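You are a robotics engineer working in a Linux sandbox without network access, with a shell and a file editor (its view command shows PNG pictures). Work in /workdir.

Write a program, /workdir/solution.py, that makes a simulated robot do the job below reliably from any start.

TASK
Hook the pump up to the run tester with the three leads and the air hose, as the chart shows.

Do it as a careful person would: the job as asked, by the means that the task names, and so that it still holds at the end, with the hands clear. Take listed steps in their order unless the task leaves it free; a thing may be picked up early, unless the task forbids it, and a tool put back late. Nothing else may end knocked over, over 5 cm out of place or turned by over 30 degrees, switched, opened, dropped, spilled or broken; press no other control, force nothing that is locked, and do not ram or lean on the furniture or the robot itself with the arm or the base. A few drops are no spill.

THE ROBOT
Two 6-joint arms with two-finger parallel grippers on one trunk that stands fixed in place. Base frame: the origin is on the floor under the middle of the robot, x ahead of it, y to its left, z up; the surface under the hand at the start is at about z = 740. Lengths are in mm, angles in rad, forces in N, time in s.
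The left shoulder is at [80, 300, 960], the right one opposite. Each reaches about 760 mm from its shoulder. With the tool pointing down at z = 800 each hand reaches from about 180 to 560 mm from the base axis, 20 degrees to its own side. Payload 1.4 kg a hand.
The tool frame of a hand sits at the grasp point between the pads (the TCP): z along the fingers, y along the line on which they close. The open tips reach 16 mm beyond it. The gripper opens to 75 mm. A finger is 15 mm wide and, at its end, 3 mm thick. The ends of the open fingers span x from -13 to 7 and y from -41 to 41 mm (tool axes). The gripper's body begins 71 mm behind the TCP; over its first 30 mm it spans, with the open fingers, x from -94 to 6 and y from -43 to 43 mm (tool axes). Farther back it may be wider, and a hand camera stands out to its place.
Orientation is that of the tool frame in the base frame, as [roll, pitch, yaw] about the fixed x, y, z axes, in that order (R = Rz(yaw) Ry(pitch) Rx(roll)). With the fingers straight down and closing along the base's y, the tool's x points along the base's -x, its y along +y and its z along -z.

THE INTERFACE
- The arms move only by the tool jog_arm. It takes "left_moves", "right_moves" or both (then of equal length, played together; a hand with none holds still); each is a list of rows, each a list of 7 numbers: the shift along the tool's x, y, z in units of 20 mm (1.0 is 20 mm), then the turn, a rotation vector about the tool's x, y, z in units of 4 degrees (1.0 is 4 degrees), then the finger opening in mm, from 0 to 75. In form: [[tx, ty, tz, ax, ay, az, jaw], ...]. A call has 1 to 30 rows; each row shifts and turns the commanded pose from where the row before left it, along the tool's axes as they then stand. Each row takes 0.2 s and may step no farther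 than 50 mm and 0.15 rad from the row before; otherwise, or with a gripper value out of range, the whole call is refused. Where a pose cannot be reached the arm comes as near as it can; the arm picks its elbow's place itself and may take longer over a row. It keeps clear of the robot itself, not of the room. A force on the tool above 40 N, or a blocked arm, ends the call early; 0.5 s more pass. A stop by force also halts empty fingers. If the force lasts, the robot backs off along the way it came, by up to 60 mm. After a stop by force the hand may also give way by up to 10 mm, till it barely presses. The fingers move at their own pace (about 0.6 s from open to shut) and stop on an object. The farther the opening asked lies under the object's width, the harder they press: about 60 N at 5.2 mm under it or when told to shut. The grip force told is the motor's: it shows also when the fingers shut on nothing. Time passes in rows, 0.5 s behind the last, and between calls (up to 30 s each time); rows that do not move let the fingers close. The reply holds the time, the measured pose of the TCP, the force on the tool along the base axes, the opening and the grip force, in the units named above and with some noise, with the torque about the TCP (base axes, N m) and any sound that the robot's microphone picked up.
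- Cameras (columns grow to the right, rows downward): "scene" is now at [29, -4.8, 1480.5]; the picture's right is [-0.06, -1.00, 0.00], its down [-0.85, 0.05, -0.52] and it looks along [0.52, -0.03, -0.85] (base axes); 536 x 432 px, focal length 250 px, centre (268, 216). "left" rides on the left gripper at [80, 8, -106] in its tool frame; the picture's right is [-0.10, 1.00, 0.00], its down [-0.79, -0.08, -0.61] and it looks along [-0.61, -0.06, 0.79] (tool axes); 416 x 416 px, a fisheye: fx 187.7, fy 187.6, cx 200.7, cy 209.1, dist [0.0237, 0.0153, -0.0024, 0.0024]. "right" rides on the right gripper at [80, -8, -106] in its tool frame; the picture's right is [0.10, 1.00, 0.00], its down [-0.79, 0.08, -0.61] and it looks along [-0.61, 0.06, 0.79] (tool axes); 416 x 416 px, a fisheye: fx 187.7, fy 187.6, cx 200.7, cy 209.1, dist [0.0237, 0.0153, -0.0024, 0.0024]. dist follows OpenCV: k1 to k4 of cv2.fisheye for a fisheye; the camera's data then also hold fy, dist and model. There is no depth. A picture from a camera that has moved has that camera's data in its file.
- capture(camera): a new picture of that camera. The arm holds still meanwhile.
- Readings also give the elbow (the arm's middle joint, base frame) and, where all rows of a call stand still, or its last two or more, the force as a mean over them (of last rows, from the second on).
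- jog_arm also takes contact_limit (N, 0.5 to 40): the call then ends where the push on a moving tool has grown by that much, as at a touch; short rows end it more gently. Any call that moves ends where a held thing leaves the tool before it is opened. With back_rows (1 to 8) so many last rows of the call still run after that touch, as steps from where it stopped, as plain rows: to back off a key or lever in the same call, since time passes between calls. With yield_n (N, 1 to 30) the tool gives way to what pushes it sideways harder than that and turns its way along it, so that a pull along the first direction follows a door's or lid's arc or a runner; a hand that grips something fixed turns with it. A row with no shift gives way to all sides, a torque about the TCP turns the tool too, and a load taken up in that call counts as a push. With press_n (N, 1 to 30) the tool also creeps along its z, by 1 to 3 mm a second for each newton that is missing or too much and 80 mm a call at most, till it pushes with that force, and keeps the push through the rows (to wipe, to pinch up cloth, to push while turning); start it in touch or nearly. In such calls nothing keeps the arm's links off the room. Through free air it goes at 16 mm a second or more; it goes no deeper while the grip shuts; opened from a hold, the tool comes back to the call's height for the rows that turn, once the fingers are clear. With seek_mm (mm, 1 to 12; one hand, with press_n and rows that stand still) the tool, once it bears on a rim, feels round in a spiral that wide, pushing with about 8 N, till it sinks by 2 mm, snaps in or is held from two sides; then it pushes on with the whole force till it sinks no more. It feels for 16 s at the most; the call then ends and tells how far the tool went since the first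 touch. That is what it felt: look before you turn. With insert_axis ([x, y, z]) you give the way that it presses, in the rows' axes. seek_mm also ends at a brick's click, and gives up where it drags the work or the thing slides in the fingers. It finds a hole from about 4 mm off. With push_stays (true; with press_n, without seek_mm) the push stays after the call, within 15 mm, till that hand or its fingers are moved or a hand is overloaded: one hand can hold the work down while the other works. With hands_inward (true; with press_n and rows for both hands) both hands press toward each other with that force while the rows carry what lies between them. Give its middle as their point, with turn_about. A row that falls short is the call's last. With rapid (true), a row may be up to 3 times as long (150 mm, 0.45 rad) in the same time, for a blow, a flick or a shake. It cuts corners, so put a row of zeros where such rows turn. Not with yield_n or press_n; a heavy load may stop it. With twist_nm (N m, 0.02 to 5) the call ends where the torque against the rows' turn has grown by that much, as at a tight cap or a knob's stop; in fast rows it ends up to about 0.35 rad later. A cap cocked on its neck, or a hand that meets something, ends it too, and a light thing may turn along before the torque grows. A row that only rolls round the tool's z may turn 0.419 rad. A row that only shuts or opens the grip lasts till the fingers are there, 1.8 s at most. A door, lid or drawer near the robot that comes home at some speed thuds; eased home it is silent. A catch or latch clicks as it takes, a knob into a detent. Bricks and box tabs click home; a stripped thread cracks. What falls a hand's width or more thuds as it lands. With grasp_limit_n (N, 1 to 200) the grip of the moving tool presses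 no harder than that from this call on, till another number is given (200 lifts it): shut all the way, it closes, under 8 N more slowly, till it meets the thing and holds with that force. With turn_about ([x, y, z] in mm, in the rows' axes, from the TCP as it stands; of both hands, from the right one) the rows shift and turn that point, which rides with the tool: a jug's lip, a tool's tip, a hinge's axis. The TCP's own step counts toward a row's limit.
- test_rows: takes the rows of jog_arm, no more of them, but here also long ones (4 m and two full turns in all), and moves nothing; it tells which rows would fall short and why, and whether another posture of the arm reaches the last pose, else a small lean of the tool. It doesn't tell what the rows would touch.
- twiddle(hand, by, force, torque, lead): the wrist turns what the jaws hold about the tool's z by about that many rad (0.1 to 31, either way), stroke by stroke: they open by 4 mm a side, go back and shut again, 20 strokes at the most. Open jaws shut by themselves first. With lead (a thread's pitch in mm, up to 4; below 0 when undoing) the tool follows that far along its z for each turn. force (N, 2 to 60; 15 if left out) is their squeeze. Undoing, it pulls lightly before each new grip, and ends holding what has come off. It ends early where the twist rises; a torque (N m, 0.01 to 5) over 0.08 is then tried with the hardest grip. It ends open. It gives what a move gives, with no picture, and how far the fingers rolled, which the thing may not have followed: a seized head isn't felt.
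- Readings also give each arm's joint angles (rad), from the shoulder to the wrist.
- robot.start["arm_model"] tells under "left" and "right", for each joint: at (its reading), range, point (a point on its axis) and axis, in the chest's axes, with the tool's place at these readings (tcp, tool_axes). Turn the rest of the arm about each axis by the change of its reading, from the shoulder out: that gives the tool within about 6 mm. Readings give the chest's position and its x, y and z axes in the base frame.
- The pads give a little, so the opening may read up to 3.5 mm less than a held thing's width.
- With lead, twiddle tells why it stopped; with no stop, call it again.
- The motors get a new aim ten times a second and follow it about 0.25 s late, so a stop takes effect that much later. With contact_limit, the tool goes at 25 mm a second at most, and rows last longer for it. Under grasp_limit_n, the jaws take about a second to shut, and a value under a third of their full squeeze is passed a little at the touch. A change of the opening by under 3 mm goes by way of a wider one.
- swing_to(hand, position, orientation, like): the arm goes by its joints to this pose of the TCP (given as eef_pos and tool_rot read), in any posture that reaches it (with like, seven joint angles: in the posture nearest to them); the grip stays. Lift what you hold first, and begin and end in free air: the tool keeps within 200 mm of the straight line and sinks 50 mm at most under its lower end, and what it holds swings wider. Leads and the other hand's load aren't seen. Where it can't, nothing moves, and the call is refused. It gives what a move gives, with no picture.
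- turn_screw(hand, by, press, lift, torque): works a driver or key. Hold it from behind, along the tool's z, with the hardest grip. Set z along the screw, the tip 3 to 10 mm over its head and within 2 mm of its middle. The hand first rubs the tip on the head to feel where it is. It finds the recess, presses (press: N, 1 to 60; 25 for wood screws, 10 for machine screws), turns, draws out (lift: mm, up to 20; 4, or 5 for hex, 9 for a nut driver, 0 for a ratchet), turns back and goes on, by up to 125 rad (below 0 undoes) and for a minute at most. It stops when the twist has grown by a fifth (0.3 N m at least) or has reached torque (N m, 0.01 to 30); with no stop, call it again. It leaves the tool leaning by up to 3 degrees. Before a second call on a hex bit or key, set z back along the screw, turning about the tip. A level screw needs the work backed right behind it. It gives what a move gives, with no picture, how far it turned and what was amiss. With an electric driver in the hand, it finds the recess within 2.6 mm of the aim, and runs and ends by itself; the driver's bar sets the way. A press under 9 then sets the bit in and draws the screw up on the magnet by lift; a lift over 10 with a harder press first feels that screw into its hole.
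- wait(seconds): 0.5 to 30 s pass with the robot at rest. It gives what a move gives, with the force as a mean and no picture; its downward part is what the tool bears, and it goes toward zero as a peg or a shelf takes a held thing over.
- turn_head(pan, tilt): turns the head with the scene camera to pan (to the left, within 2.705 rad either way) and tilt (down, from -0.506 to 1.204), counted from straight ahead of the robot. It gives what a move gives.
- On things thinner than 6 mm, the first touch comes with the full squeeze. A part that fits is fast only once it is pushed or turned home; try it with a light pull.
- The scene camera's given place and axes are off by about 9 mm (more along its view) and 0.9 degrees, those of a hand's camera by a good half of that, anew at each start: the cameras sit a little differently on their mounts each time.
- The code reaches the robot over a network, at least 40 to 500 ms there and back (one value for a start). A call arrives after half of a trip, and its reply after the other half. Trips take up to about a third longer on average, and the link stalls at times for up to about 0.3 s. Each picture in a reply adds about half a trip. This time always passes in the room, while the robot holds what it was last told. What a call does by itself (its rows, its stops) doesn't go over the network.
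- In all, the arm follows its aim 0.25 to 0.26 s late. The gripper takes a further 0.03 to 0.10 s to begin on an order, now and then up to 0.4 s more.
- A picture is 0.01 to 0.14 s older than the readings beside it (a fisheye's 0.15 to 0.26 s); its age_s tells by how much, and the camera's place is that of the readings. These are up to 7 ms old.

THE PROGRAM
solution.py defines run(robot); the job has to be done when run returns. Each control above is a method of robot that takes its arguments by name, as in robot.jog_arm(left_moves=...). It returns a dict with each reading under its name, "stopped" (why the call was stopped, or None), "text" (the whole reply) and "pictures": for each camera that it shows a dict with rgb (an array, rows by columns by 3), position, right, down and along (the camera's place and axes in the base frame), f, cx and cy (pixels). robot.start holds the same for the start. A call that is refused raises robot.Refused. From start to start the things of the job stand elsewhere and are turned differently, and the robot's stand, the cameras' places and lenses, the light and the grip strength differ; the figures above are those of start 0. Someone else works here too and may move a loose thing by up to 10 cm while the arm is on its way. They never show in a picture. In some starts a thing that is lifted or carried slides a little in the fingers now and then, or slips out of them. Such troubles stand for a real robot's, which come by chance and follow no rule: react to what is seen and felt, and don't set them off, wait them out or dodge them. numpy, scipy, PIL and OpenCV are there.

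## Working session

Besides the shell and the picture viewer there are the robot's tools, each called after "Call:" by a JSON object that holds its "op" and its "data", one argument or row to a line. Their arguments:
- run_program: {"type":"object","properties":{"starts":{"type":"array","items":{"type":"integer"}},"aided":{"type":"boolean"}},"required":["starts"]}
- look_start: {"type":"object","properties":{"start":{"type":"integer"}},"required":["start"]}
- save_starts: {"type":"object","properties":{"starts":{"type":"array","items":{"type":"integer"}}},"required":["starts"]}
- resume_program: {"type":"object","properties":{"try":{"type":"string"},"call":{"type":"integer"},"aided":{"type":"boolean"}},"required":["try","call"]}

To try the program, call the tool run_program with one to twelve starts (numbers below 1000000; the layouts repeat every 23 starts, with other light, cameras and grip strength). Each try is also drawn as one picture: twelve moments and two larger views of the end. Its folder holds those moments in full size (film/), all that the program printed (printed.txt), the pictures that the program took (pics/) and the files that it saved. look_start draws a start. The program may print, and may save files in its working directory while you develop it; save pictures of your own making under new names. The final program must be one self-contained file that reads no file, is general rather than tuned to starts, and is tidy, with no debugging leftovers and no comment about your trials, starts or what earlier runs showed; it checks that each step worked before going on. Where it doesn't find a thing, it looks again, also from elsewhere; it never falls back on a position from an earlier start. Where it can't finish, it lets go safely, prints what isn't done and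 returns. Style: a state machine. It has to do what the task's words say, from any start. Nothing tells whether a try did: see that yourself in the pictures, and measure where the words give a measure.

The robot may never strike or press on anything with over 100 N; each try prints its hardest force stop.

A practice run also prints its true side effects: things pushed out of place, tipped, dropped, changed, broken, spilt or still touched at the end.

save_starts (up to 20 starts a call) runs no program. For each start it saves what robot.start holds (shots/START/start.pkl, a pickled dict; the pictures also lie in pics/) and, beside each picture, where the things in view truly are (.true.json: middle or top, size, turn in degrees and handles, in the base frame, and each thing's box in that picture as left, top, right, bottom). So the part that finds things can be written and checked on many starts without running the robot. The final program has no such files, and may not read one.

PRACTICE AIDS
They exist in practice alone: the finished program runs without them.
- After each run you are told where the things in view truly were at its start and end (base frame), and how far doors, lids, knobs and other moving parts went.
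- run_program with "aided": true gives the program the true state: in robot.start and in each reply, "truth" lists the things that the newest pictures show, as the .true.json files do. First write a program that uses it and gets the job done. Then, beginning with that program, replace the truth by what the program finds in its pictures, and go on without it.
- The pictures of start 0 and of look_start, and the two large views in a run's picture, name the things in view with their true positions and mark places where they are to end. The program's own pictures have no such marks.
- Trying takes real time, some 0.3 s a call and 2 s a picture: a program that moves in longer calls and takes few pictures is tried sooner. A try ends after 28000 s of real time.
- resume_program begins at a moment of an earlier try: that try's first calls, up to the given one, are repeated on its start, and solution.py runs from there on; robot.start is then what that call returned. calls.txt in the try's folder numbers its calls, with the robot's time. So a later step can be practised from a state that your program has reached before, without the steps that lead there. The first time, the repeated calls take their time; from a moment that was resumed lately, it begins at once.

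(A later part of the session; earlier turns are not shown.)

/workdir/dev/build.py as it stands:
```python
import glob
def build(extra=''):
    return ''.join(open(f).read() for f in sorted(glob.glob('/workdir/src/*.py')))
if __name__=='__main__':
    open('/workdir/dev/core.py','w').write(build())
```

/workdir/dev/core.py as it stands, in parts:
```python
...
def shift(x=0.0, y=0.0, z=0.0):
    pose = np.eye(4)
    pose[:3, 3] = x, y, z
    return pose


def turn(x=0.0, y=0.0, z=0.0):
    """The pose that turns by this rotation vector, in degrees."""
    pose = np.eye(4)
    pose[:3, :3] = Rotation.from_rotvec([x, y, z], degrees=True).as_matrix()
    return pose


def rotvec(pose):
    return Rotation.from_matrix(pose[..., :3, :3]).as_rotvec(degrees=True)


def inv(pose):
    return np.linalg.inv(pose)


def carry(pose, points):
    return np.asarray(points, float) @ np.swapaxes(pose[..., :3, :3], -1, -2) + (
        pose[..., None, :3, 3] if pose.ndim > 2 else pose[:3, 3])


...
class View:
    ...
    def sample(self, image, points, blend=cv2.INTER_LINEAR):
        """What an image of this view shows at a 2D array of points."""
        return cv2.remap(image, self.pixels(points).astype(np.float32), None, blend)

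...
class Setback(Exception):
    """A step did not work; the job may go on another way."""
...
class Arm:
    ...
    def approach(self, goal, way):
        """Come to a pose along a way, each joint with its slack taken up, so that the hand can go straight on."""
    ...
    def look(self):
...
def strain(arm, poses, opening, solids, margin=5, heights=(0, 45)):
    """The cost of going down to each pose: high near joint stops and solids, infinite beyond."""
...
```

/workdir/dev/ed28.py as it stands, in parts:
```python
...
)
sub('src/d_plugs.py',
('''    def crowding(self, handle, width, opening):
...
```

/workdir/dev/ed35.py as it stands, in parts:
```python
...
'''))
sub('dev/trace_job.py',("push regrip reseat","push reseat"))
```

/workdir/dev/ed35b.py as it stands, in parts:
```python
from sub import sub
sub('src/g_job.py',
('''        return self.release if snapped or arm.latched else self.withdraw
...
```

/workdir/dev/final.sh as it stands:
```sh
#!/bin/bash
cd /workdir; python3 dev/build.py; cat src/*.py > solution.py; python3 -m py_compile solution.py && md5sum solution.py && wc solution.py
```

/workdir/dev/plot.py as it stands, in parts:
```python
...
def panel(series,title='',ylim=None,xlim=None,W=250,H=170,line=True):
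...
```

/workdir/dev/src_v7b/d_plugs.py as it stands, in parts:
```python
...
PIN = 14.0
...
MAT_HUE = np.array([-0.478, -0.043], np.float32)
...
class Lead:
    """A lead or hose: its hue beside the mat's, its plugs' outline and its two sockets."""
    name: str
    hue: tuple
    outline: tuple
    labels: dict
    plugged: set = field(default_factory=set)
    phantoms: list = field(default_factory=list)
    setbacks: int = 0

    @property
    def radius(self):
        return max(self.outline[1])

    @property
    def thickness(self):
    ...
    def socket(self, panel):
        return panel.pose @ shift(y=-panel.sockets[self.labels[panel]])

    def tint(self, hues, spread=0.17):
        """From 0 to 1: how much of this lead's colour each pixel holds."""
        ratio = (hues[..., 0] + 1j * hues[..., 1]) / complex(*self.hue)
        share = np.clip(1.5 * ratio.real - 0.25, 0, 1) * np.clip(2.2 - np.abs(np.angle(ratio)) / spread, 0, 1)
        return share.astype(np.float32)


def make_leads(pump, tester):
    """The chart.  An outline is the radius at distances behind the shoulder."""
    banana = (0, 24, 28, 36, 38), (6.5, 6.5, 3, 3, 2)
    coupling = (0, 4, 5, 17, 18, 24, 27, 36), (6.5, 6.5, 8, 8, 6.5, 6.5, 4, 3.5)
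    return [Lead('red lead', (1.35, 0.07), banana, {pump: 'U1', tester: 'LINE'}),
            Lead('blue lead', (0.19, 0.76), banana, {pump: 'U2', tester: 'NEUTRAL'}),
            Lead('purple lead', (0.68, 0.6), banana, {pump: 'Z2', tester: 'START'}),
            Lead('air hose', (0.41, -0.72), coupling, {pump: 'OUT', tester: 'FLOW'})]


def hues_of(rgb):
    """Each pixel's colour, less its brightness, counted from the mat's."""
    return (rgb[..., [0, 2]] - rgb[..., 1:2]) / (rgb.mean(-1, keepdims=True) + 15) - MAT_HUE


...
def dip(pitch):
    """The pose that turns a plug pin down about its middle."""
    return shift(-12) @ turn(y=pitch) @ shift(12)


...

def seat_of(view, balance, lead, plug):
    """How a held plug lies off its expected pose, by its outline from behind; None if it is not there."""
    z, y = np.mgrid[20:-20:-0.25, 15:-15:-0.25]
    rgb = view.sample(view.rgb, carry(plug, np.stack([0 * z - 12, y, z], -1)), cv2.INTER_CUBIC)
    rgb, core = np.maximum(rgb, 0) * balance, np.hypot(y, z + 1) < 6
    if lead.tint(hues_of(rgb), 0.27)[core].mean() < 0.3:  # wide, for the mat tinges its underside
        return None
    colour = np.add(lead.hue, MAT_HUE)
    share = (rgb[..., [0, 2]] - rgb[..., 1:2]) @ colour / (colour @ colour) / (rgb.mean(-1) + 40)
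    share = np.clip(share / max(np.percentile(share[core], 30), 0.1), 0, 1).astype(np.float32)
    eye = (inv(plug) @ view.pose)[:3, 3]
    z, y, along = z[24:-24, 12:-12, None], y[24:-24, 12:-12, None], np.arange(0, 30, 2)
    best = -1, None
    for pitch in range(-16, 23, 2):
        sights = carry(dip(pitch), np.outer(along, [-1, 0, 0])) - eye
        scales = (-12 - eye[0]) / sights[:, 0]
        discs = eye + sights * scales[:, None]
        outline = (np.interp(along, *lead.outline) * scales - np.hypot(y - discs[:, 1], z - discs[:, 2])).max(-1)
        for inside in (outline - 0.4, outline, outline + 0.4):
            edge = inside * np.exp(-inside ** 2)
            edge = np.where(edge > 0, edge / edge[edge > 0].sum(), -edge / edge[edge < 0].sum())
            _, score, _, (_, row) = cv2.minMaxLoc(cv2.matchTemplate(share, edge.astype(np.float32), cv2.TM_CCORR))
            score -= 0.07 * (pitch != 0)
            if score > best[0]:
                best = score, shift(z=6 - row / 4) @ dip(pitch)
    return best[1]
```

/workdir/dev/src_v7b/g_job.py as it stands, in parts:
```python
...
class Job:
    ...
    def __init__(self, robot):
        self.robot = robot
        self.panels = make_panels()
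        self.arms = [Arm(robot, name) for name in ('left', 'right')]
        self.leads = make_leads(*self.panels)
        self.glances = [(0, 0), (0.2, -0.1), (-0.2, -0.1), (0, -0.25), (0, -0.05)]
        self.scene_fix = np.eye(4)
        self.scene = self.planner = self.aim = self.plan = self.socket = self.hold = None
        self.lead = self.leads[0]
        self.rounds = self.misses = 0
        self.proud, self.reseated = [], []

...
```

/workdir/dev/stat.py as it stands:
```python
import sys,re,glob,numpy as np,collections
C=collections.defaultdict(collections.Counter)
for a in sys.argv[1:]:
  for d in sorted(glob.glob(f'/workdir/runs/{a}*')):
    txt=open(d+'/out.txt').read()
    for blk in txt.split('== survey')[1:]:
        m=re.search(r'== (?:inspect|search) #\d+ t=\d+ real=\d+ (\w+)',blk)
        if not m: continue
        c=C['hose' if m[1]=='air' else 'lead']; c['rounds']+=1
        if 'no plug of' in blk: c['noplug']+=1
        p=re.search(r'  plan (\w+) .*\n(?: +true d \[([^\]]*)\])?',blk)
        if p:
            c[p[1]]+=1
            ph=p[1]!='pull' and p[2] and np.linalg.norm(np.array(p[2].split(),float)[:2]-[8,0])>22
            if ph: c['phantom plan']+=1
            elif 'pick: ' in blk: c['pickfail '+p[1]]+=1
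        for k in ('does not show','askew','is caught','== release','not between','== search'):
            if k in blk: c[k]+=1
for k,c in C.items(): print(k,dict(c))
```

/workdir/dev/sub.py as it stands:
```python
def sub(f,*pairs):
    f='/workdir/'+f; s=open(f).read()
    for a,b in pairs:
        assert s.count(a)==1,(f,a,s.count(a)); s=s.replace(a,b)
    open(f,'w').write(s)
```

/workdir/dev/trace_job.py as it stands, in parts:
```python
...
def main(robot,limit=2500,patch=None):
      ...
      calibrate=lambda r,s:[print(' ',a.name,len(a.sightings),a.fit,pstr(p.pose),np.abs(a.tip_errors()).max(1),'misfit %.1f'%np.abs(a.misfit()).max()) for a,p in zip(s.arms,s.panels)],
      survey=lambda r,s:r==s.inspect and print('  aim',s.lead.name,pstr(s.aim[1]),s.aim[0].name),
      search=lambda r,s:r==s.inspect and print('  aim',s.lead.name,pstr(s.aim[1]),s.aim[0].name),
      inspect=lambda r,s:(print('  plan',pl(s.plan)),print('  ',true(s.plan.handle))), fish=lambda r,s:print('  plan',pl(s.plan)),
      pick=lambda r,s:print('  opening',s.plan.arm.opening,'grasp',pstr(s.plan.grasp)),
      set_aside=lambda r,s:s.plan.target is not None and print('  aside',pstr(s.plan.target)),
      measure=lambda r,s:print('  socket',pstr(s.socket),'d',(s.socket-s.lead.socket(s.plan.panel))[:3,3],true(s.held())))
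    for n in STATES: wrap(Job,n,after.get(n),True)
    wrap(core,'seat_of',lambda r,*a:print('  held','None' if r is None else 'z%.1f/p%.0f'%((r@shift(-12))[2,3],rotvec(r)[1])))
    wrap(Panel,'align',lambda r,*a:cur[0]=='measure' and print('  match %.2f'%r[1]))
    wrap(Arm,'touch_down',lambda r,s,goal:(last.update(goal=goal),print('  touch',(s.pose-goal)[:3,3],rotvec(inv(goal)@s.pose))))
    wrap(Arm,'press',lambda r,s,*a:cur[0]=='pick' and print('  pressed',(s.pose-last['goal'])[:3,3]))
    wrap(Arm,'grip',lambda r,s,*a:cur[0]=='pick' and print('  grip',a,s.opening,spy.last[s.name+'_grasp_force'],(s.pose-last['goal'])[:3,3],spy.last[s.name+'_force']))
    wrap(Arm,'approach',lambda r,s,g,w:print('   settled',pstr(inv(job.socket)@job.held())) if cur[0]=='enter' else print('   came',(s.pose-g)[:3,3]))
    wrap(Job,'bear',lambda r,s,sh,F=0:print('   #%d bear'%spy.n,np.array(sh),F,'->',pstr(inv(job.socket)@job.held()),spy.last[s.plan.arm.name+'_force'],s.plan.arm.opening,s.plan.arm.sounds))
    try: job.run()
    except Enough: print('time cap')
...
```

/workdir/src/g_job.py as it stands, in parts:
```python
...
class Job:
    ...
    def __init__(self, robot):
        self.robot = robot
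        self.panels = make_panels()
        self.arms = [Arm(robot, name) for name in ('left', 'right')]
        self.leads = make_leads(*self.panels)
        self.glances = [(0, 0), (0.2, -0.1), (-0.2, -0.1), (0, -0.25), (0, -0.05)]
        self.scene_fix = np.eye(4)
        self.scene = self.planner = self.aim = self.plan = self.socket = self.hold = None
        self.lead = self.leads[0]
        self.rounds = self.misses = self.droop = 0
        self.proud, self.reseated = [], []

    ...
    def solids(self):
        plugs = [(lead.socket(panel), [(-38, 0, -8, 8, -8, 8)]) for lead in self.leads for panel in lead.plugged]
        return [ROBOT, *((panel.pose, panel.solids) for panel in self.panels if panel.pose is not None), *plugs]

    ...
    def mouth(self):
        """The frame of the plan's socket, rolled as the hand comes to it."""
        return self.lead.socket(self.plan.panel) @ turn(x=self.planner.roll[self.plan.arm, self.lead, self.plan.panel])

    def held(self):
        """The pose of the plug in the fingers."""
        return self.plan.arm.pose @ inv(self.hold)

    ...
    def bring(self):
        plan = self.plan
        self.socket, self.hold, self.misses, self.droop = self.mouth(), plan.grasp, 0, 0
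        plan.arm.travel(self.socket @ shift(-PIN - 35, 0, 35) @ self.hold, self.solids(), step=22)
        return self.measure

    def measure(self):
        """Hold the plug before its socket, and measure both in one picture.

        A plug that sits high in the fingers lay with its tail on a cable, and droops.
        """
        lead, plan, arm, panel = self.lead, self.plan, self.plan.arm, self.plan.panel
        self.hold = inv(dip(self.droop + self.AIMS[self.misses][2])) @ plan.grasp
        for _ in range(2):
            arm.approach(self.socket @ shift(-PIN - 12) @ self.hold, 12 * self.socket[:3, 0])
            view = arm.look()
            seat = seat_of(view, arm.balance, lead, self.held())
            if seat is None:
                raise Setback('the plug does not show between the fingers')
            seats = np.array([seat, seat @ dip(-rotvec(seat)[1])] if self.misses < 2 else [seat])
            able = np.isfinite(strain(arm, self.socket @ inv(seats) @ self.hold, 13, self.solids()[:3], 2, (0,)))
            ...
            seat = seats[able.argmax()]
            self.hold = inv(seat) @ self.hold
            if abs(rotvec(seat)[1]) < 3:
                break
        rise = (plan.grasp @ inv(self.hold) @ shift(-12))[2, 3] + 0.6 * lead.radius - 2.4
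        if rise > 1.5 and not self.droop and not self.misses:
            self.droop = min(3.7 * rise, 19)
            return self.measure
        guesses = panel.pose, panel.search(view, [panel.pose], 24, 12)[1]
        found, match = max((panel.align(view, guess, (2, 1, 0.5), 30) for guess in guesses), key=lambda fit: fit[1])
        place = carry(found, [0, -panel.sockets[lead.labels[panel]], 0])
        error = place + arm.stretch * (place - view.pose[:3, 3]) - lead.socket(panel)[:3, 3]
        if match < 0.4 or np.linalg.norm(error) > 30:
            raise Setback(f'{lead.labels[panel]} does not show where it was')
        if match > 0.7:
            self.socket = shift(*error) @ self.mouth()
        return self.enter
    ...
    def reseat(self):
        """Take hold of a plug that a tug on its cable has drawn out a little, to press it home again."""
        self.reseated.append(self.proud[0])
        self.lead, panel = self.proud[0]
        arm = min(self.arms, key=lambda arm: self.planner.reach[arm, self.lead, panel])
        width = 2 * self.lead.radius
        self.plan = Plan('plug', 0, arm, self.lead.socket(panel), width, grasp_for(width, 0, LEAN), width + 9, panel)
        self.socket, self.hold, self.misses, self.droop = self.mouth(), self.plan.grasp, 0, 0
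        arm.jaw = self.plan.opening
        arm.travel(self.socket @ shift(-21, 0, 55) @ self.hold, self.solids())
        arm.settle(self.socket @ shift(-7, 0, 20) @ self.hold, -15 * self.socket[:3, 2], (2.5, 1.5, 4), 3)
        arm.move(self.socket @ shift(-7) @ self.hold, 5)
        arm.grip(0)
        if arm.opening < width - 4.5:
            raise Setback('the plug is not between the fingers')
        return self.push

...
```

```bash
cd /workdir/dev && python3 - <<'E'
import re
from sub import sub
f='/workdir/src/d_plugs.py'; s=open(f).read()
a=s.index('def seat_of'); 
s=s[:a]+'''def seat_of(view, balance, lead, plug):
    """How far a held plug's rear lies above its expected place, by its outline; None if it is not there."""
    z, y = np.mgrid[20:-20:-0.25, 15:-15:-0.25]
    rgb = view.sample(view.rgb, carry(plug, np.stack([0 * z - 12, y, z], -1)), cv2.INTER_CUBIC)
    rgb, core = np.maximum(rgb, 0) * balance, np.hypot(y, z + 1) < 6
    if lead.tint(hues_of(rgb), 0.27)[core].mean() < 0.3:  # wide, for the mat tinges its underside
        return None
    colour = np.add(lead.hue, MAT_HUE)
    share = (rgb[..., [0, 2]] - rgb[..., 1:2]) @ colour / (colour @ colour) / (rgb.mean(-1) + 40)
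    share = np.clip(share / max(np.percentile(share[core], 30), 0.1), 0, 1).astype(np.float32)
    eye = (inv(plug) @ view.pose)[:3, 3]
    z, y, along = z[24:-24, 12:-12, None], y[24:-24, 12:-12, None], np.arange(0, 30, 2)
    sights = np.outer(along, [-1, 0, 0]) - eye
    scales = (-12 - eye[0]) / sights[:, 0]
    discs = eye + sights * scales[:, None]
    outline = (np.interp(along, *lead.outline) * scales - np.hypot(y - discs[:, 1], z - discs[:, 2])).max(-1)
    fits = []
    for inside in (outline - 0.4, outline, outline + 0.4):
        edge = inside * np.exp(-inside ** 2)
        edge = np.where(edge > 0, edge / edge[edge > 0].sum(), -edge / edge[edge < 0].sum())
        _, score, _, (_, row) = cv2.minMaxLoc(cv2.matchTemplate(share, edge.astype(np.float32), cv2.TM_CCORR))
        fits.append((score, 6 - row / 4))
    return max(fits)[1]
'''
open(f,'w').write(s)
f='/workdir/src/g_job.py'; s=open(f).read()
a=s.index('        self.hold = inv(dip(self.droop'); b=s.index('        guesses = panel.pose, panel.search')
s=s[:a]+'''        self.hold = plan.grasp
        arm.approach(self.socket @ shift(-PIN - 12) @ self.hold, 12 * self.socket[:3, 0])
        view = arm.look()
        seat = seat_of(view, arm.balance, lead, self.held())
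        if seat is None:
            raise Setback('the plug does not show between the fingers')
        droop = np.clip(4.5 * seat + 3 * lead.radius - 17, 0, 19)
        self.hold = inv(shift(z=seat) @ dip(min(droop + self.AIMS[self.misses][2], 19))) @ plan.grasp
        if strain(arm, (self.socket @ self.hold)[None], 13, self.solids()[:3], 2, (0,))[0] == np.inf:
            raise Setback('the plug sits too far askew')
'''+s[b:]
open(f,'w').write(s)
sub('src/d_plugs.py',('''    """The pose that turns a plug pin down about its middle."""
    return shift(-12) @ turn(y=pitch) @ shift(12)''','''    """The pose that turns a plug pin down about the rear of its body."""
    return shift(-21) @ turn(y=pitch) @ shift(21)'''),
('''    """A lead or hose: its hue beside the mat's, its plugs' outline and its two sockets."""''',
 '''    """A lead or hose: its hue beside the mat's, its plugs' outline, its two sockets and how far it juts from them."""'''),
("    labels: dict\n","    labels: dict\n    jut: float = 38\n"),
("{pump: 'OUT', tester: 'FLOW'})]","{pump: 'OUT', tester: 'FLOW'}, 90)]"))
sub('src/g_job.py',("self.rounds = self.misses = self.droop = 0","self.rounds = self.misses = 0"),
("self.socket, self.hold, self.misses, self.droop = self.mouth(), plan.grasp, 0, 0","self.socket, self.hold, self.misses = self.mouth(), plan.grasp, 0"),
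("self.socket, self.hold, self.misses, self.droop = self.mouth(), self.plan.grasp, 0, 0","self.socket, self.hold, self.misses = self.mouth(), self.plan.grasp, 0"),
("[(-38, 0, -8, 8, -8, 8)]","[(-lead.jut, 0, -8, 8, -8, 8)]"))
sub('dev/trace_job.py',("'z%.1f/p%.0f'%((r@shift(-12))[2,3],rotvec(r)[1])","'z%.1f/p0'%r"))
E
python3 build.py; sed -i 's/^\(import\|from\)\(.*\)$/\1\2; last=""/;' brief.py; head -3 brief.py; cd ..; dev/mk.sh 4500
```

```text
import sys,re,glob; last=""
runs=[r.split('/')[-1] for a in sys.argv[1:] for r in sorted(glob.glob(f'/workdir/runs/{a}*' if '_' not in a else f'/workdir/runs/{a}'))]
for run in runs:
```

Call:
{"op": "run_program", "data": {
  "starts": [141,143,145,146,148,149,150,151,153,154,157,160],
  "aided": true
}}

```text
start 141: the program ran to its end; ended at 1318 s after 441 calls; force stops 0; side effects: none; picture: runs/036_start141/film.png
truly, at the start (base frame, mm): red test lead middle [386.0, 404.0, 743.0]; red plug middle [388.0, 261.0, 746.0], turned 9.0 degrees; red plug middle [431.0, 268.0, 746.0], turned 9.0 degrees; blue test lead middle [397.0, -277.0, 743.0]; blue plug middle [342.0, -152.0, 746.0], turned 38.0 degrees; blue plug middle [382.0, -136.0, 746.0], turned 11.0 degrees; purple test lead middle [469.0, 252.0, 743.0]; purple plug middle [427.0, 114.0, 746.0], turned -8.0 degrees; purple plug middle [471.0, 108.0, 746.0], turned -8.0 degrees; yellow air hose middle [396.0, -328.0, 746.0]; hose plug middle [462.0, -200.0, 748.0], turned -41.0 degrees; hose plug middle [497.0, -227.0, 747.0], turned -36.0 degrees; finished twin pump middle [587.0, 122.0, 859.0], turned -90.0 degrees
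truly, at the end (base frame, mm): red test lead middle [415.0, 13.0, 770.0]; red plug middle [519.0, -154.0, 802.0], turned -90.0 degrees; red plug middle [518.0, 171.0, 802.0], turned 92.0 degrees; blue test lead middle [445.0, 6.0, 790.0]; blue plug middle [519.0, 144.0, 802.0], turned -89.0 degrees; blue plug middle [519.0, -190.0, 802.0], turned -91.0 degrees; purple test lead middle [469.0, -29.0, 777.0]; purple plug middle [519.0, -118.0, 802.0], turned 90.0 degrees; purple plug middle [519.0, 115.0, 802.0], turned 90.0 degrees; yellow air hose middle [430.0, -79.0, 785.0]; hose plug middle [519.0, 83.0, 802.0], turned 94.0 degrees; hose plug middle [519.0, -237.0, 802.0], turned 90.0 degrees
real 823 t 1318 calls 441 pics 70 plugged [2, 2, 2, 2] setbacks [0, 0, 0, 0] rounds 18

start 143: the program ran to its end; ended at 1472 s after 544 calls; force stops 2, the hardest at 40 N; side effects: none; picture: runs/036_start143/film.png
truly, at the start (base frame, mm): red test lead middle [363.0, 390.0, 743.0]; red plug middle [359.0, 246.0, 746.0], turned 7.0 degrees; red plug middle [403.0, 253.0, 746.0], turned 8.0 degrees; blue test lead middle [505.0, -187.0, 743.0]; blue plug middle [477.0, -47.0, 746.0], turned 2.0 degrees; blue plug middle [521.0, -45.0, 746.0], turned 2.0 degrees; purple test lead middle [392.0, 481.0, 744.0]; purple plug middle [447.0, 349.0, 746.0], turned 25.0 degrees; purple plug middle [484.0, 372.0, 746.0], turned 33.0 degrees; yellow air hose middle [417.0, -166.0, 744.0]; hose plug middle [339.0, -47.0, 747.0], turned 26.0 degrees; hose plug middle [379.0, -27.0, 747.0], turned 25.0 degrees; finished twin pump middle [587.0, 222.0, 859.0], turned -90.0 degrees
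truly, at the end (base frame, mm): red test lead middle [413.0, 111.0, 771.0]; red plug middle [519.0, -54.0, 802.0], turned 91.0 degrees; red plug middle [520.0, 272.0, 802.0], turned 91.0 degrees; blue test lead middle [417.0, 81.0, 779.0]; blue plug middle [519.0, -90.0, 802.0], turned 90.0 degrees; blue plug middle [520.0, 244.0, 802.0], turned 91.0 degrees; purple test lead middle [425.0, 102.0, 771.0]; purple plug middle [519.0, -18.0, 802.0], turned 90.0 degrees; purple plug middle [519.0, 216.0, 802.0], turned 92.0 degrees; yellow air hose middle [459.0, 50.0, 814.0]; hose plug middle [518.0, -137.0, 802.0], turned -93.0 degrees; hose plug middle [519.0, 184.0, 802.0], turned 88.0 degrees
real 996 t 1472 calls 544 pics 102 plugged [2, 2, 2, 2] setbacks [0, 0, 0, 4] rounds 24

start 145: the program ran to its end; ended at 2013 s after 727 calls; force stops 0; side effects: none; picture: runs/036_start145/film.png
truly, at the start (base frame, mm): red test lead middle [357.0, 352.0, 743.0]; red plug middle [308.0, 217.0, 746.0], turned -11.0 degrees; red plug middle [352.0, 209.0, 746.0], turned -11.0 degrees; blue test lead middle [222.0, -190.0, 733.0]; blue plug middle [261.0, -53.0, 746.0], turned -28.0 degrees; blue plug middle [300.0, -74.0, 746.0], turned -28.0 degrees; purple test lead middle [546.0, 463.0, 743.0]; purple plug middle [447.0, 358.0, 746.0], turned -35.0 degrees; purple plug middle [484.0, 334.0, 746.0], turned -34.0 degrees; yellow air hose middle [512.0, -223.0, 744.0]; hose plug middle [464.0, -89.0, 747.0], turned 11.0 degrees; hose plug middle [508.0, -80.0, 747.0], turned 11.0 degrees; finished twin pump middle [587.0, 222.0, 859.0], turned -90.0 degrees
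truly, at the end (base frame, mm): red test lead middle [443.0, 103.0, 787.0]; red plug middle [519.0, -54.0, 802.0], turned -89.0 degrees; red plug middle [519.0, 272.0, 802.0], turned -89.0 degrees; blue test lead middle [422.0, 70.0, 776.0]; blue plug middle [519.0, 244.0, 802.0], turned -90.0 degrees; blue plug middle [519.0, -90.0, 802.0], turned -90.0 degrees; purple test lead middle [473.0, 84.0, 781.0]; purple plug middle [519.0, -18.0, 802.0], turned -90.0 degrees; purple plug middle [519.0, 216.0, 802.0], turned 90.0 degrees; yellow air hose middle [421.0, 28.0, 774.0]; hose plug middle [519.0, 183.0, 801.0], turned -85.0 degrees; hose plug middle [518.0, -138.0, 802.0], turned -89.0 degrees
real 1364 t 2013 calls 727 pics 150 plugged [2, 2, 2, 2] setbacks [0, 0, 1, 12] rounds 32

start 146: the program ran to its end; ended at 1288 s after 446 calls; force stops 0; side effects: none; picture: runs/036_start146/film.png
truly, at the start (base frame, mm): red test lead middle [318.0, 233.0, 743.0]; red plug middle [365.0, 98.0, 746.0], turned 28.0 degrees; red plug middle [404.0, 118.0, 746.0], turned 28.0 degrees; blue test lead middle [338.0, -288.0, 743.0]; blue plug middle [237.0, -187.0, 746.0], turned 36.0 degrees; blue plug middle [272.0, -161.0, 746.0], turned 36.0 degrees; purple test lead middle [391.0, 395.0, 743.0]; purple plug middle [372.0, 253.0, 746.0], turned 1.0 degrees; purple plug middle [416.0, 254.0, 746.0], turned 1.0 degrees; yellow air hose middle [438.0, -213.0, 744.0]; hose plug middle [349.0, -102.0, 747.0], turned 30.0 degrees; hose plug middle [387.0, -80.0, 747.0], turned 30.0 degrees; finished twin pump middle [537.0, 172.0, 859.0], turned -90.0 degrees
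truly, at the end (base frame, mm): red test lead middle [365.0, 63.0, 768.0]; red plug middle [469.0, -104.0, 802.0], turned 91.0 degrees; red plug middle [469.0, 222.0, 802.0], turned 91.0 degrees; blue test lead middle [388.0, 42.0, 773.0]; blue plug middle [469.0, -140.0, 802.0], turned 86.0 degrees; blue plug middle [470.0, 194.0, 802.0], turned 90.0 degrees; purple test lead middle [375.0, 53.0, 768.0]; purple plug middle [469.0, -68.0, 802.0], turned 91.0 degrees; purple plug middle [470.0, 166.0, 802.0], turned 92.0 degrees; yellow air hose middle [427.0, 8.0, 798.0]; hose plug middle [469.0, -187.0, 802.0], turned 87.0 degrees; hose plug middle [469.0, 133.0, 802.0], turned 91.0 degrees
real 907 t 1288 calls 446 pics 72 plugged [2, 2, 2, 2] setbacks [0, 0, 1, 3] rounds 18

start 148: the program ran to its end; ended at 1089 s after 417 calls; force stops 0; side effects: none; picture: runs/036_start148/film.png
truly, at the start (base frame, mm): red test lead middle [415.0, 393.0, 743.0]; red plug middle [321.0, 285.0, 746.0], turned -32.0 degrees; red plug middle [359.0, 262.0, 746.0], turned -32.0 degrees; blue test lead middle [395.0, -230.0, 743.0]; blue plug middle [453.0, -100.0, 746.0], turned -28.0 degrees; blue plug middle [490.0, -123.0, 746.0], turned -34.0 degrees; purple test lead middle [479.0, 273.0, 743.0]; purple plug middle [443.0, 141.0, 746.0], turned -19.0 degrees; purple plug middle [484.0, 127.0, 746.0], turned -19.0 degrees; yellow air hose middle [371.0, -194.0, 746.0]; hose plug middle [329.0, -57.0, 747.0], turned 9.0 degrees; hose plug middle [373.0, -51.0, 747.0], turned 9.0 degrees; finished twin pump middle [587.0, 172.0, 859.0], turned -90.0 degrees
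truly, at the end (base frame, mm): red test lead middle [486.0, 28.0, 804.0]; red plug middle [519.0, -104.0, 802.0], turned 91.0 degrees; red plug middle [519.0, 221.0, 802.0], turned 92.0 degrees; blue test lead middle [420.0, 18.0, 772.0]; blue plug middle [519.0, 193.0, 802.0], turned -88.0 degrees; blue plug middle [519.0, -140.0, 802.0], turned -90.0 degrees; purple test lead middle [395.0, 46.0, 770.0]; purple plug middle [519.0, -67.0, 802.0], turned 91.0 degrees; purple plug middle [519.0, 165.0, 802.0], turned 91.0 degrees; yellow air hose middle [408.0, -25.0, 774.0]; hose plug middle [519.0, 133.0, 802.0], turned -87.0 degrees; hose plug middle [519.0, -187.0, 802.0], turned -90.0 degrees
real 768 t 1090 calls 417 pics 69 plugged [2, 2, 2, 2] setbacks [0, 0, 3, 0] rounds 18

start 149: the program ran to its end; ended at 1014 s after 386 calls; force stops 0; side effects: none; picture: runs/036_start149/film.png
truly, at the start (base frame, mm): red test lead middle [314.0, 271.0, 743.0]; red plug middle [380.0, 144.0, 746.0], turned 36.0 degrees; red plug middle [415.0, 170.0, 746.0], turned 36.0 degrees; blue test lead middle [469.0, -250.0, 743.0]; blue plug middle [434.0, -111.0, 746.0], turned 5.0 degrees; blue plug middle [478.0, -107.0, 746.0], turned 5.0 degrees; purple test lead middle [488.0, 373.0, 743.0]; purple plug middle [399.0, 261.0, 746.0], turned -30.0 degrees; purple plug middle [437.0, 239.0, 746.0], turned -29.0 degrees; yellow air hose middle [388.0, -192.0, 744.0]; hose plug middle [349.0, -54.0, 747.0], turned 7.0 degrees; hose plug middle [393.0, -49.0, 747.0], turned 7.0 degrees
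truly, at the end (base frame, mm): red test lead middle [412.0, 109.0, 776.0]; red plug middle [519.0, -54.0, 802.0], turned 89.0 degrees; red plug middle [519.0, 272.0, 802.0], turned 91.0 degrees; blue test lead middle [416.0, 76.0, 772.0]; blue plug middle [518.0, -90.0, 802.0], turned -91.0 degrees; blue plug middle [519.0, 244.0, 802.0], turned 92.0 degrees; purple test lead middle [399.0, 89.0, 769.0]; purple plug middle [519.0, 216.0, 802.0], turned -89.0 degrees; purple plug middle [519.0, -18.0, 802.0], turned -90.0 degrees; yellow air hose middle [409.0, 24.0, 774.0]; hose plug middle [519.0, 183.0, 802.0], turned 82.0 degrees; hose plug middle [518.0, -137.0, 802.0], turned -89.0 degrees; head gasket middle [455.0, -820.0, 758.0], turned -90.0 degrees
real 680 t 1013 calls 386 pics 65 plugged [2, 2, 2, 2] setbacks [0, 0, 0, 0] rounds 16

start 150: the program ran to its end; ended at 2990 s after 1104 calls; force stops 0; side effects: none; picture: runs/036_start150/film.png
truly, at the start (base frame, mm): red test lead middle [455.0, 469.0, 743.0]; red plug middle [356.0, 360.0, 746.0], turned -36.0 degrees; red plug middle [397.0, 343.0, 746.0], turned -34.0 degrees; blue test lead middle [380.0, -179.0, 743.0]; blue plug middle [383.0, -36.0, 746.0], turned -10.0 degrees; blue plug middle [427.0, -44.0, 746.0], turned -10.0 degrees; purple test lead middle [552.0, 535.0, 743.0]; purple plug middle [575.0, 394.0, 746.0], turned 14.0 degrees; purple plug middle [618.0, 408.0, 746.0], turned 20.0 degrees; yellow air hose middle [546.0, -274.0, 744.0]; hose plug middle [463.0, -157.0, 747.0], turned 26.0 degrees; hose plug middle [503.0, -138.0, 747.0], turned 26.0 degrees; finished twin pump middle [587.0, 222.0, 859.0], turned -90.0 degrees
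truly, at the end (base frame, mm): red test lead middle [447.0, 83.0, 782.0]; red plug middle [518.0, -54.0, 802.0], turned 90.0 degrees; red plug middle [519.0, 271.0, 802.0], turned 91.0 degrees; blue test lead middle [436.0, 104.0, 778.0]; blue plug middle [518.0, -90.0, 802.0], turned -91.0 degrees; blue plug middle [519.0, 244.0, 802.0], turned 90.0 degrees; purple test lead middle [407.0, 105.0, 773.0]; purple plug middle [519.0, 215.0, 802.0], turned 92.0 degrees; purple plug middle [519.0, -18.0, 802.0], turned -91.0 degrees; yellow air hose middle [431.0, 18.0, 776.0]; hose plug middle [518.0, -137.0, 802.0], turned -90.0 degrees; hose plug middle [519.0, 183.0, 802.0], turned -64.0 degrees; head gasket middle [455.0, -820.0, 758.0], turned -90.0 degrees
real 2064 t 2990 calls 1104 pics 178 plugged [2, 2, 2, 2] setbacks [0, 8, 6, 1] rounds 51

start 151: the program ran to its end; ended at 991 s after 373 calls; force stops 0; side effects: none; picture: runs/036_start151/film.png
truly, at the start (base frame, mm): red test lead middle [345.0, 427.0, 743.0]; red plug middle [315.0, 287.0, 746.0], turned -3.0 degrees; red plug middle [358.0, 285.0, 746.0], turned -3.0 degrees; blue test lead middle [364.0, -247.0, 743.0]; blue plug middle [376.0, -105.0, 746.0], turned -14.0 degrees; blue plug middle [418.0, -115.0, 746.0], turned -14.0 degrees; purple test lead middle [591.0, 575.0, 743.0]; purple plug middle [504.0, 462.0, 746.0], turned -29.0 degrees; purple plug middle [543.0, 441.0, 746.0], turned -28.0 degrees; yellow air hose middle [491.0, -279.0, 744.0]; hose plug middle [469.0, -138.0, 747.0], turned 0.0 degrees; hose plug middle [513.0, -138.0, 747.0], turned 0.0 degrees; finished twin pump middle [587.0, 272.0, 859.0], turned -90.0 degrees
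truly, at the end (base frame, mm): red test lead middle [413.0, 158.0, 776.0]; red plug middle [519.0, -4.0, 802.0], turned 89.0 degrees; red plug middle [519.0, 321.0, 802.0], turned 91.0 degrees; blue test lead middle [450.0, 128.0, 785.0]; blue plug middle [519.0, 293.0, 802.0], turned -89.0 degrees; blue plug middle [519.0, -40.0, 802.0], turned -90.0 degrees; purple test lead middle [403.0, 145.0, 764.0]; purple plug middle [519.0, 265.0, 802.0], turned -87.0 degrees; purple plug middle [519.0, 32.0, 802.0], turned -89.0 degrees; yellow air hose middle [464.0, 80.0, 789.0]; hose plug middle [519.0, 233.0, 802.0], turned -88.0 degrees; hose plug middle [519.0, -87.0, 802.0], turned -92.0 degrees; head gasket middle [455.0, -770.0, 758.0], turned -90.0 degrees
real 642 t 991 calls 373 pics 62 plugged [2, 2, 2, 2] setbacks [0, 0, 0, 0] rounds 15

start 153: the program ran to its end; ended at 957 s after 373 calls; force stops 0; side effects: none; picture: runs/036_start153/film.png
truly, at the start (base frame, mm): red test lead middle [387.0, 350.0, 743.0]; red plug middle [305.0, 233.0, 746.0], turned -26.0 degrees; red plug middle [344.0, 214.0, 746.0], turned -26.0 degrees; blue test lead middle [400.0, -326.0, 743.0]; blue plug middle [381.0, -184.0, 746.0], turned -1.0 degrees; blue plug middle [425.0, -185.0, 746.0], turned -1.0 degrees; purple test lead middle [513.0, 420.0, 743.0]; purple plug middle [432.0, 302.0, 746.0], turned -26.0 degrees; purple plug middle [472.0, 283.0, 746.0], turned -26.0 degrees; yellow air hose middle [343.0, -172.0, 744.0]; hose plug middle [318.0, -31.0, 747.0], turned 1.0 degrees; hose plug middle [363.0, -30.0, 747.0], turned 1.0 degrees; finished twin pump middle [587.0, 222.0, 859.0], turned -90.0 degrees
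truly, at the end (base frame, mm): red test lead middle [443.0, 106.0, 782.0]; red plug middle [519.0, -54.0, 802.0], turned 89.0 degrees; red plug middle [519.0, 272.0, 802.0], turned 90.0 degrees; blue test lead middle [445.0, 77.0, 782.0]; blue plug middle [518.0, 243.0, 802.0], turned -89.0 degrees; blue plug middle [519.0, -90.0, 802.0], turned -90.0 degrees; purple test lead middle [430.0, 91.0, 773.0]; purple plug middle [518.0, 216.0, 802.0], turned 91.0 degrees; purple plug middle [518.0, -18.0, 802.0], turned -91.0 degrees; yellow air hose middle [412.0, 19.0, 772.0]; hose plug middle [519.0, 183.0, 802.0], turned 85.0 degrees; hose plug middle [519.0, -138.0, 802.0], turned -90.0 degrees; head gasket middle [455.0, -820.0, 758.0], turned -90.0 degrees
real 692 t 957 calls 373 pics 63 plugged [2, 2, 2, 2] setbacks [0, 0, 1, 0] rounds 14

start 154: the program ran to its end; ended at 1865 s after 676 calls; force stops 1, the hardest at 40 N; side effects: none; picture: runs/036_start154/film.png
truly, at the start (base frame, mm): red test lead middle [327.0, 405.0, 743.0]; red plug middle [263.0, 277.0, 746.0], turned -18.0 degrees; red plug middle [305.0, 264.0, 746.0], turned -18.0 degrees; blue test lead middle [316.0, -236.0, 743.0]; blue plug middle [219.0, -130.0, 746.0], turned 28.0 degrees; blue plug middle [257.0, -106.0, 746.0], turned 33.0 degrees; purple test lead middle [398.0, 500.0, 743.0]; purple plug middle [426.0, 360.0, 746.0], turned 16.0 degrees; purple plug middle [468.0, 375.0, 746.0], turned 22.0 degrees; yellow air hose middle [319.0, -181.0, 746.0]; hose plug middle [336.0, -40.0, 747.0], turned -18.0 degrees; hose plug middle [380.0, -51.0, 747.0], turned -15.0 degrees; finished twin pump middle [537.0, 222.0, 859.0], turned -90.0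 degrees
truly, at the end (base frame, mm): red test lead middle [403.0, 69.0, 787.0]; red plug middle [469.0, -54.0, 802.0], turned -90.0 degrees; red plug middle [469.0, 271.0, 802.0], turned -89.0 degrees; blue test lead middle [392.0, 104.0, 790.0]; blue plug middle [468.0, 244.0, 802.0], turned 85.0 degrees; blue plug middle [468.0, -90.0, 802.0], turned -89.0 degrees; purple test lead middle [412.0, 48.0, 766.0]; purple plug middle [468.0, -18.0, 802.0], turned -90.0 degrees; purple plug middle [469.0, 216.0, 802.0], turned 91.0 degrees; yellow air hose middle [360.0, 24.0, 772.0]; hose plug middle [469.0, 183.0, 801.0], turned 44.0 degrees; hose plug middle [469.0, -137.0, 802.0], turned -89.0 degrees; head gasket middle [405.0, -820.0, 758.0], turned -90.0 degrees
real 1554 t 1866 calls 676 pics 102 plugged [2, 2, 2, 2] setbacks [2, 1, 0, 0] rounds 29

start 157: the program ran to its end; ended at 2676 s after 972 calls; force stops 0; side effects: none; picture: runs/036_start157/film.png
truly, at the start (base frame, mm): red test lead middle [399.0, 230.0, 743.0]; red plug middle [335.0, 102.0, 746.0], turned -18.0 degrees; red plug middle [377.0, 89.0, 746.0], turned -18.0 degrees; blue test lead middle [447.0, -222.0, 743.0]; blue plug middle [348.0, -118.0, 746.0], turned 36.0 degrees; blue plug middle [384.0, -93.0, 746.0], turned 35.0 degrees; purple test lead middle [499.0, 217.0, 743.0]; purple plug middle [459.0, 79.0, 746.0], turned -7.0 degrees; purple plug middle [502.0, 74.0, 746.0], turned -7.0 degrees; yellow air hose middle [490.0, -289.0, 746.0]; hose plug middle [472.0, -147.0, 748.0], turned -7.0 degrees; hose plug middle [517.0, -148.0, 747.0], turned 0.0 degrees; finished twin pump middle [587.0, 122.0, 859.0], turned -90.0 degrees
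truly, at the end (base frame, mm): red test lead middle [440.0, 8.0, 770.0]; red plug middle [519.0, -154.0, 802.0], turned 86.0 degrees; red plug middle [519.0, 172.0, 802.0], turned 93.0 degrees; blue test lead middle [462.0, -42.0, 832.0]; blue plug middle [519.0, 144.0, 802.0], turned -91.0 degrees; blue plug middle [518.0, -189.0, 802.0], turned 89.0 degrees; purple test lead middle [416.0, 0.0, 773.0]; purple plug middle [519.0, -118.0, 802.0], turned -90.0 degrees; purple plug middle [519.0, 116.0, 802.0], turned -88.0 degrees; yellow air hose middle [419.0, -68.0, 777.0]; hose plug middle [519.0, 84.0, 802.0], turned -86.0 degrees; hose plug middle [518.0, -237.0, 802.0], turned -92.0 degrees
real 1973 t 2676 calls 972 pics 129 plugged [2, 2, 2, 2] setbacks [2, 7, 0, 1] rounds 35

start 160: the program ran to its end; ended at 1361 s after 534 calls; force stops 0; side effects: none; picture: runs/036_start160/film.png
truly, at the start (base frame, mm): red test lead middle [326.0, 279.0, 743.0]; red plug middle [330.0, 136.0, 746.0], turned 10.0 degrees; red plug middle [373.0, 144.0, 746.0], turned 10.0 degrees; blue test lead middle [360.0, -356.0, 743.0]; blue plug middle [302.0, -226.0, 746.0], turned 15.0 degrees; blue plug middle [345.0, -214.0, 746.0], turned 15.0 degrees; purple test lead middle [452.0, 229.0, 743.0]; purple plug middle [455.0, 86.0, 746.0], turned 10.0 degrees; purple plug middle [498.0, 93.0, 746.0], turned 10.0 degrees; yellow air hose middle [485.0, -329.0, 744.0]; hose plug middle [444.0, -192.0, 747.0], turned 8.0 degrees; hose plug middle [488.0, -186.0, 747.0], turned 8.0 degrees; finished twin pump middle [587.0, 122.0, 859.0], turned -90.0 degrees
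truly, at the end (base frame, mm): red test lead middle [413.0, 10.0, 779.0]; red plug middle [519.0, -154.0, 802.0], turned -91.0 degrees; red plug middle [519.0, 172.0, 802.0], turned 92.0 degrees; blue test lead middle [416.0, -34.0, 781.0]; blue plug middle [519.0, 143.0, 802.0], turned -91.0 degrees; blue plug middle [519.0, -190.0, 802.0], turned 91.0 degrees; purple test lead middle [415.0, 1.0, 783.0]; purple plug middle [519.0, -118.0, 802.0], turned 91.0 degrees; purple plug middle [519.0, 116.0, 802.0], turned 91.0 degrees; yellow air hose middle [426.0, -76.0, 781.0]; hose plug middle [518.0, -237.0, 802.0], turned -90.0 degrees; hose plug middle [519.0, 83.0, 802.0], turned -87.0 degrees
real 898 t 1361 calls 534 pics 108 plugged [2, 2, 2, 2] setbacks [0, 0, 3, 0] rounds 23
```

```bash
cd /workdir && dev/final.sh && cp solution.py dev/solution_v8.py && cp -r src dev/src_v8; cd dev; python3 stat.py 036 | tail -40; for s in 143 145 150; do python3 brief.py 036_start$s | cut -c1-230; done
```

```text
8abb427c6b8c894510d733e70d3c17b4  solution.py
 1592  9350 84730 solution.py
hose {'rounds': 66, 'move': 19, 'plug': 27, '== release': 24, 'is caught': 3, 'pull': 14, '== search': 11, 'noplug': 6, 'phantom plan': 6, 'pickfail pull': 6}
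lead {'rounds': 212, 'pull': 53, 'move': 72, 'plug': 83, '== release': 72, 'pickfail pull': 3, '== search': 16, 'is caught': 10, 'pickfail move': 4, 'noplug': 4, 'pickfail plug': 3, 'phantom plan': 8}
##### 036_start143
#58 blue pull R408 (499,-179,82)>(310,140,82) o0
#75 blue pull R99 (481,-101,49)>(366,70,49) o2
#93 purp plug L-8 (480,372,-58)>Z2 o11 OK12
#117 purp plug L-1 (451,351,31)>START <passed its limit> o11 OK12
#142 hose move L88 (352,-8,121) l-49>(338,70,60) o14 !! lift: the cable is caught PUT_DOWN
#165 red plug L-9 (402,251,-79)>U1 o11 OK12
#188 red plug L0 (359,244,-80)>LINE o11 OK12
#214 blue plug R-3 (510,-320,-51)>NEUTRAL o11 OK12
#238 blue pull R127 (399,32,67) l25>(310,-35,67) o2
#255 blue move R72 (350,39,63) l0>(394,-245,-60) o11
#274 blue plug L-9 (384,-251,-94)>U2 o12 OK12
#299 hose pull R97 (391,-53,125) l0>(338,-175,125) o4
#316 hose plug R5 (357,-49,119)>FLOW o14 OK15
#343 hose move R56 (264,-165,174) l20>(422,-70,-30) o13
#360 SEARCH FISH pull R314 (363,-84,27) l0>(338,-245,27) o5
#391 <passed its limit> !! survey: stopped in row 12 (right hand): the force on the too
#393 SEARCH hose pull R211 (443,-258,126) l-25>(366,0,126) o5
#417 hose !! inspect: no plug of the air hose lies here hose (343,-32,175) R
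#425 hose !! inspect: no plug of the air hose lies here hose (489,-123,163) R
#431 SEARCH FISH pull R59 (390,-40,135) l-25>(394,-175,135) o4
#463 hose move R81 (389,-111,7) l25>(422,-70,-30) o14
#481 SEARCH hose move L88 (413,-69,-40) l25>(338,35,-60) o14
#511 hose plug L-7 (321,37,-114)>OUT o14 OK15
#537 VERIFY !! All eight plugs are home. !! real 996 t 1472 calls 544 pics 102 plugged [2, 2, 2, 2] setbacks [0, 0, 0, 4] rounds 24
##### 036_start145
#58 hose move L37 (460,-80,101) l-25>(394,0,60) o14 !! lift: the cable is caught PUT_DOWN
#84 hose move L101 (505,-72,102) l-49>(422,0,60) o14
#107 hose plug L-6 (470,-78,26)>OUT o13 OK15
#134 purp move L86 (483,328,-127) l0>(394,140,60) o11
#155 hose move L235 (357,224,148) l-25>(394,0,60) !! pick: the fingers came down on something
#166 hose move L278 (419,200,161) l-49>(366,0,60) !! pick: the fingers shut to 7.1 mm
#178 hose pull L642 (335,217,0) l0>(422,385,0) !! pick: the fingers came down on something
#191 hose !! inspect: no plug of the air hose lies here hose (398,212,161) L
#196 SEARCH FISH pull L289 (231,237,89) l0>(478,350,89) !! pick: the fingers shut to 0.0 mm
#222 SEARCH FISH pull L325 (229,316,90) l0>(478,350,90) !! pick: the fingers shut to 0.0 mm
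#247 SEARCH FISH pull L543 (333,217,0) l0>(478,385,0) !! pick: the fingers came down on something
#272 purp plug L-7 (395,136,48)>Z2 o12 OK15
#296 purp pull L174 (378,247,108) l0>(478,455,108) !! pick: the fingers came down on something
#305 purp pull L158 (383,262,101) l0>(478,455,101) o2
#321 purp move L50 (473,510,97) l0>(422,140,60) o11
#340 purp plug R4 (427,140,77)>START o11 OK12
#367 hose pull L575 (362,216,172) l-25>(422,315,172) o5
#390 SEARCH hose !! inspect: no plug of the air hose lies here hose (268,220,-179) L
#397 blue plug R-4 (307,-67,61)>NEUTRAL o11 OK12
#421 blue move R40 (266,-45,60) l0>(394,0,-30) o11
#437 blue plug L-8 (399,-1,-32)>U2 o11 OK15
#462 SEARCH hose !! inspect: no plug of the air hose lies here hose (523,192,-14) L
#471 SEARCH FISH pull L398 (383,218,37) l0>(394,35,37) !! pick: the fingers came down on something
#495 red pull L98 (368,308,79) l0>(310,420,79) o2
#516 hose !! inspect: no plug of the air hose lies here hose (465,214,-22) L
#524 red plug L53 (308,301,-77)>U1 o11 OK12
#545 SEARCH FISH pull L119 (416,392,54) l25>(282,350,54) o1 <out of reach> <out of reach> <out of reach> <out of reach>
#577 red plug L1 (269,141,-96)>LINE o11 miss0(-1,2,-3) miss9(-11,-1,-4) miss9(-11,-0,-3) miss9(-11,-0,-4) miss9(-10,0,-5) OK18
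#647 SEARCH FISH pull L226 (396,205,12) l25>(478,105,12) o3
#676 hose move L124 (416,223,116) l-49>(338,0,60) o14
#694 hose plug R-5 (342,-3,66)>FLOW o14 OK15
#720 VERIFY !! All eight plugs are home. !! real 1364 t 2013 calls 727 pics 150 plugged [2, 2, 2, 2] setbacks [0, 0, 1, 12] rounds 32
##### 036_start150
#58 hose move L79 (449,-151,118) l-49>(338,35,60) o14 !! lift: the cable is caught PUT_DOWN
#80 hose move L134 (488,-133,117) l-49>(366,35,60) o14
#98 purp move L50 (562,384,-77) l25>(422,210,-30) !! pick: the fingers came down on something
#110 purp move L96 (562,384,-77) l25>(422,210,-30) !! pick: the fingers came down on something
#121 purp plug L6 (562,384,-76)>Z2 o11 OK12
#148 purp pull L149 (486,346,20)>(422,210,20) o2
#165 purp pull L107 (408,204,2) l25>(366,105,2) o3 !! lay_down: the cable is caught PUT_DOWN
#182 hose plug R-5 (455,-122,-1)>FLOW o14 OK15
#210 hose plug R11 (365,38,87)>OUT o14 OK15
#235 red move L56 (376,337,-124) l20>(394,280,60) o11
#256 purp !! inspect: no plug of the purple lead lies here purple (433,160,18) R
#263 red plug L-9 (392,279,51)>U1 o11 OK12
#287 red move L66 (316,382,128) l0>(422,385,30) o11
#303 red plug L1 (410,386,57)>LINE o11 miss0(-12,2,-7) miss9(-9,0,0) miss9(-9,1,-3) OK12
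#351 blue plug R-4 (373,-25,80)>NEUTRAL o11 miss9(-11,-1,-3) OK15
#383 blue !! inspect: no plug of the blue lead lies here blue (415,-35,86) R
#389 SEARCH FISH pull R152 (386,-101,36) l25>(366,-280,36) o0
#423 blue move R69 (416,-34,87) l0>(422,-245,-60) o11 !! lay_down: the cable is caught PUT_DOWN
#443 SEARCH blue pull R110 (409,-148,70)>(450,-280,70) o2
#464 blue move R67 (472,-206,75) l20>(394,-245,-60) o11
#482 blue plug L-8 (390,-252,-54)>U2 o11 miss0(7,1,-0) !! withdraw: the plug does not go home aside(394,245,-60)
#517 blue move L238 (326,236,-11) l0>(338,-35,-60) o12
#533 SEARCH FISH pull R164 (427,33,120) l-25>(394,-280,120) !! pick: the fingers came down on something
#558 SEARCH FISH pull R203 (432,21,125) l-25>(338,-245,125) o1 !! lay_down: the cable is caught PUT_DOWN
#591 blue move R100 (383,73,72) l0>(422,-210,-60) !! pick: the fingers came down on something
#602 blue pull R109 (370,-23,111) l0>(310,-140,111) !! pick: the fingers came down on something
#613 blue move R192 (382,72,73) l0>(422,-210,-60) o11
#635 blue move R91 (416,-185,2) l25>(394,-280,-60) o11
#653 blue move R79 (396,-273,-22) l25>(394,-175,-60) o11
#669 blue move L131 (407,-177,-20) l25>(422,245,30) o11 !! lift: the cable is caught PUT_DOWN
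#690 blue move R190 (404,-169,-13) l25>(422,-245,-60) o11
#711 blue move R136 (422,-245,-39) l0>(394,-280,-60) o11
#727 blue move R123 (391,-279,-47) l25>(394,-175,-60) o10
#743 blue pull L212 (340,-127,154) l-25>(338,0,154) o2
#760 blue move L115 (399,-53,-20) l25>(422,245,30) o11
#778 blue plug L17 (417,238,-22)>U2 o12 miss0(-0,2,-0) miss0(1,2,-1) OK18
#828 SEARCH FISH pull L13 (369,148,3) l25>(338,315,3) o1
#860 SEARCH purp pull L138 (399,291,146) l-25>(338,70,146) o1
#880 purp move R132 (384,162,95)>(422,140,60) o11
#898 SEARCH purp pull L139 (337,74,122) l-25>(310,350,122) o2
#916 purp pull L113 (313,216,114) l-25>(394,420,114) o0
#931 purp pull L193 (355,291,88) l-25>(310,280,88) o0
#948 purp pull L252 (322,279,133) l-25>(422,385,133) o2
#965 purp pull L356 (425,282,106) l-20>(282,315,106) o3 !! lay_down: the cable is caught PUT_DOWN
#985 purp plug L288 (456,206,-52)>START !! pick: something holds the hand back
#993 purp pull L191 (407,272,107) l-20>(282,315,107) o1
#1012 SEARCH purp pull L200 (391,316,90) l0>(450,420,90) o0
#1035 SEARCH purp pull L238 (408,275,106) l-20>(282,315,106) o3
#1057 purp plug L-1 (321,231,-77)>START o11 OK12
#1081 VERIFY RESEAT OK12
#1097 VERIFY !! All eight plugs are home. !! real 2064 t 2990 calls 1104 pics 178 plugged [2, 2, 2, 2] setbacks [0, 8, 6, 1] rounds 51
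```

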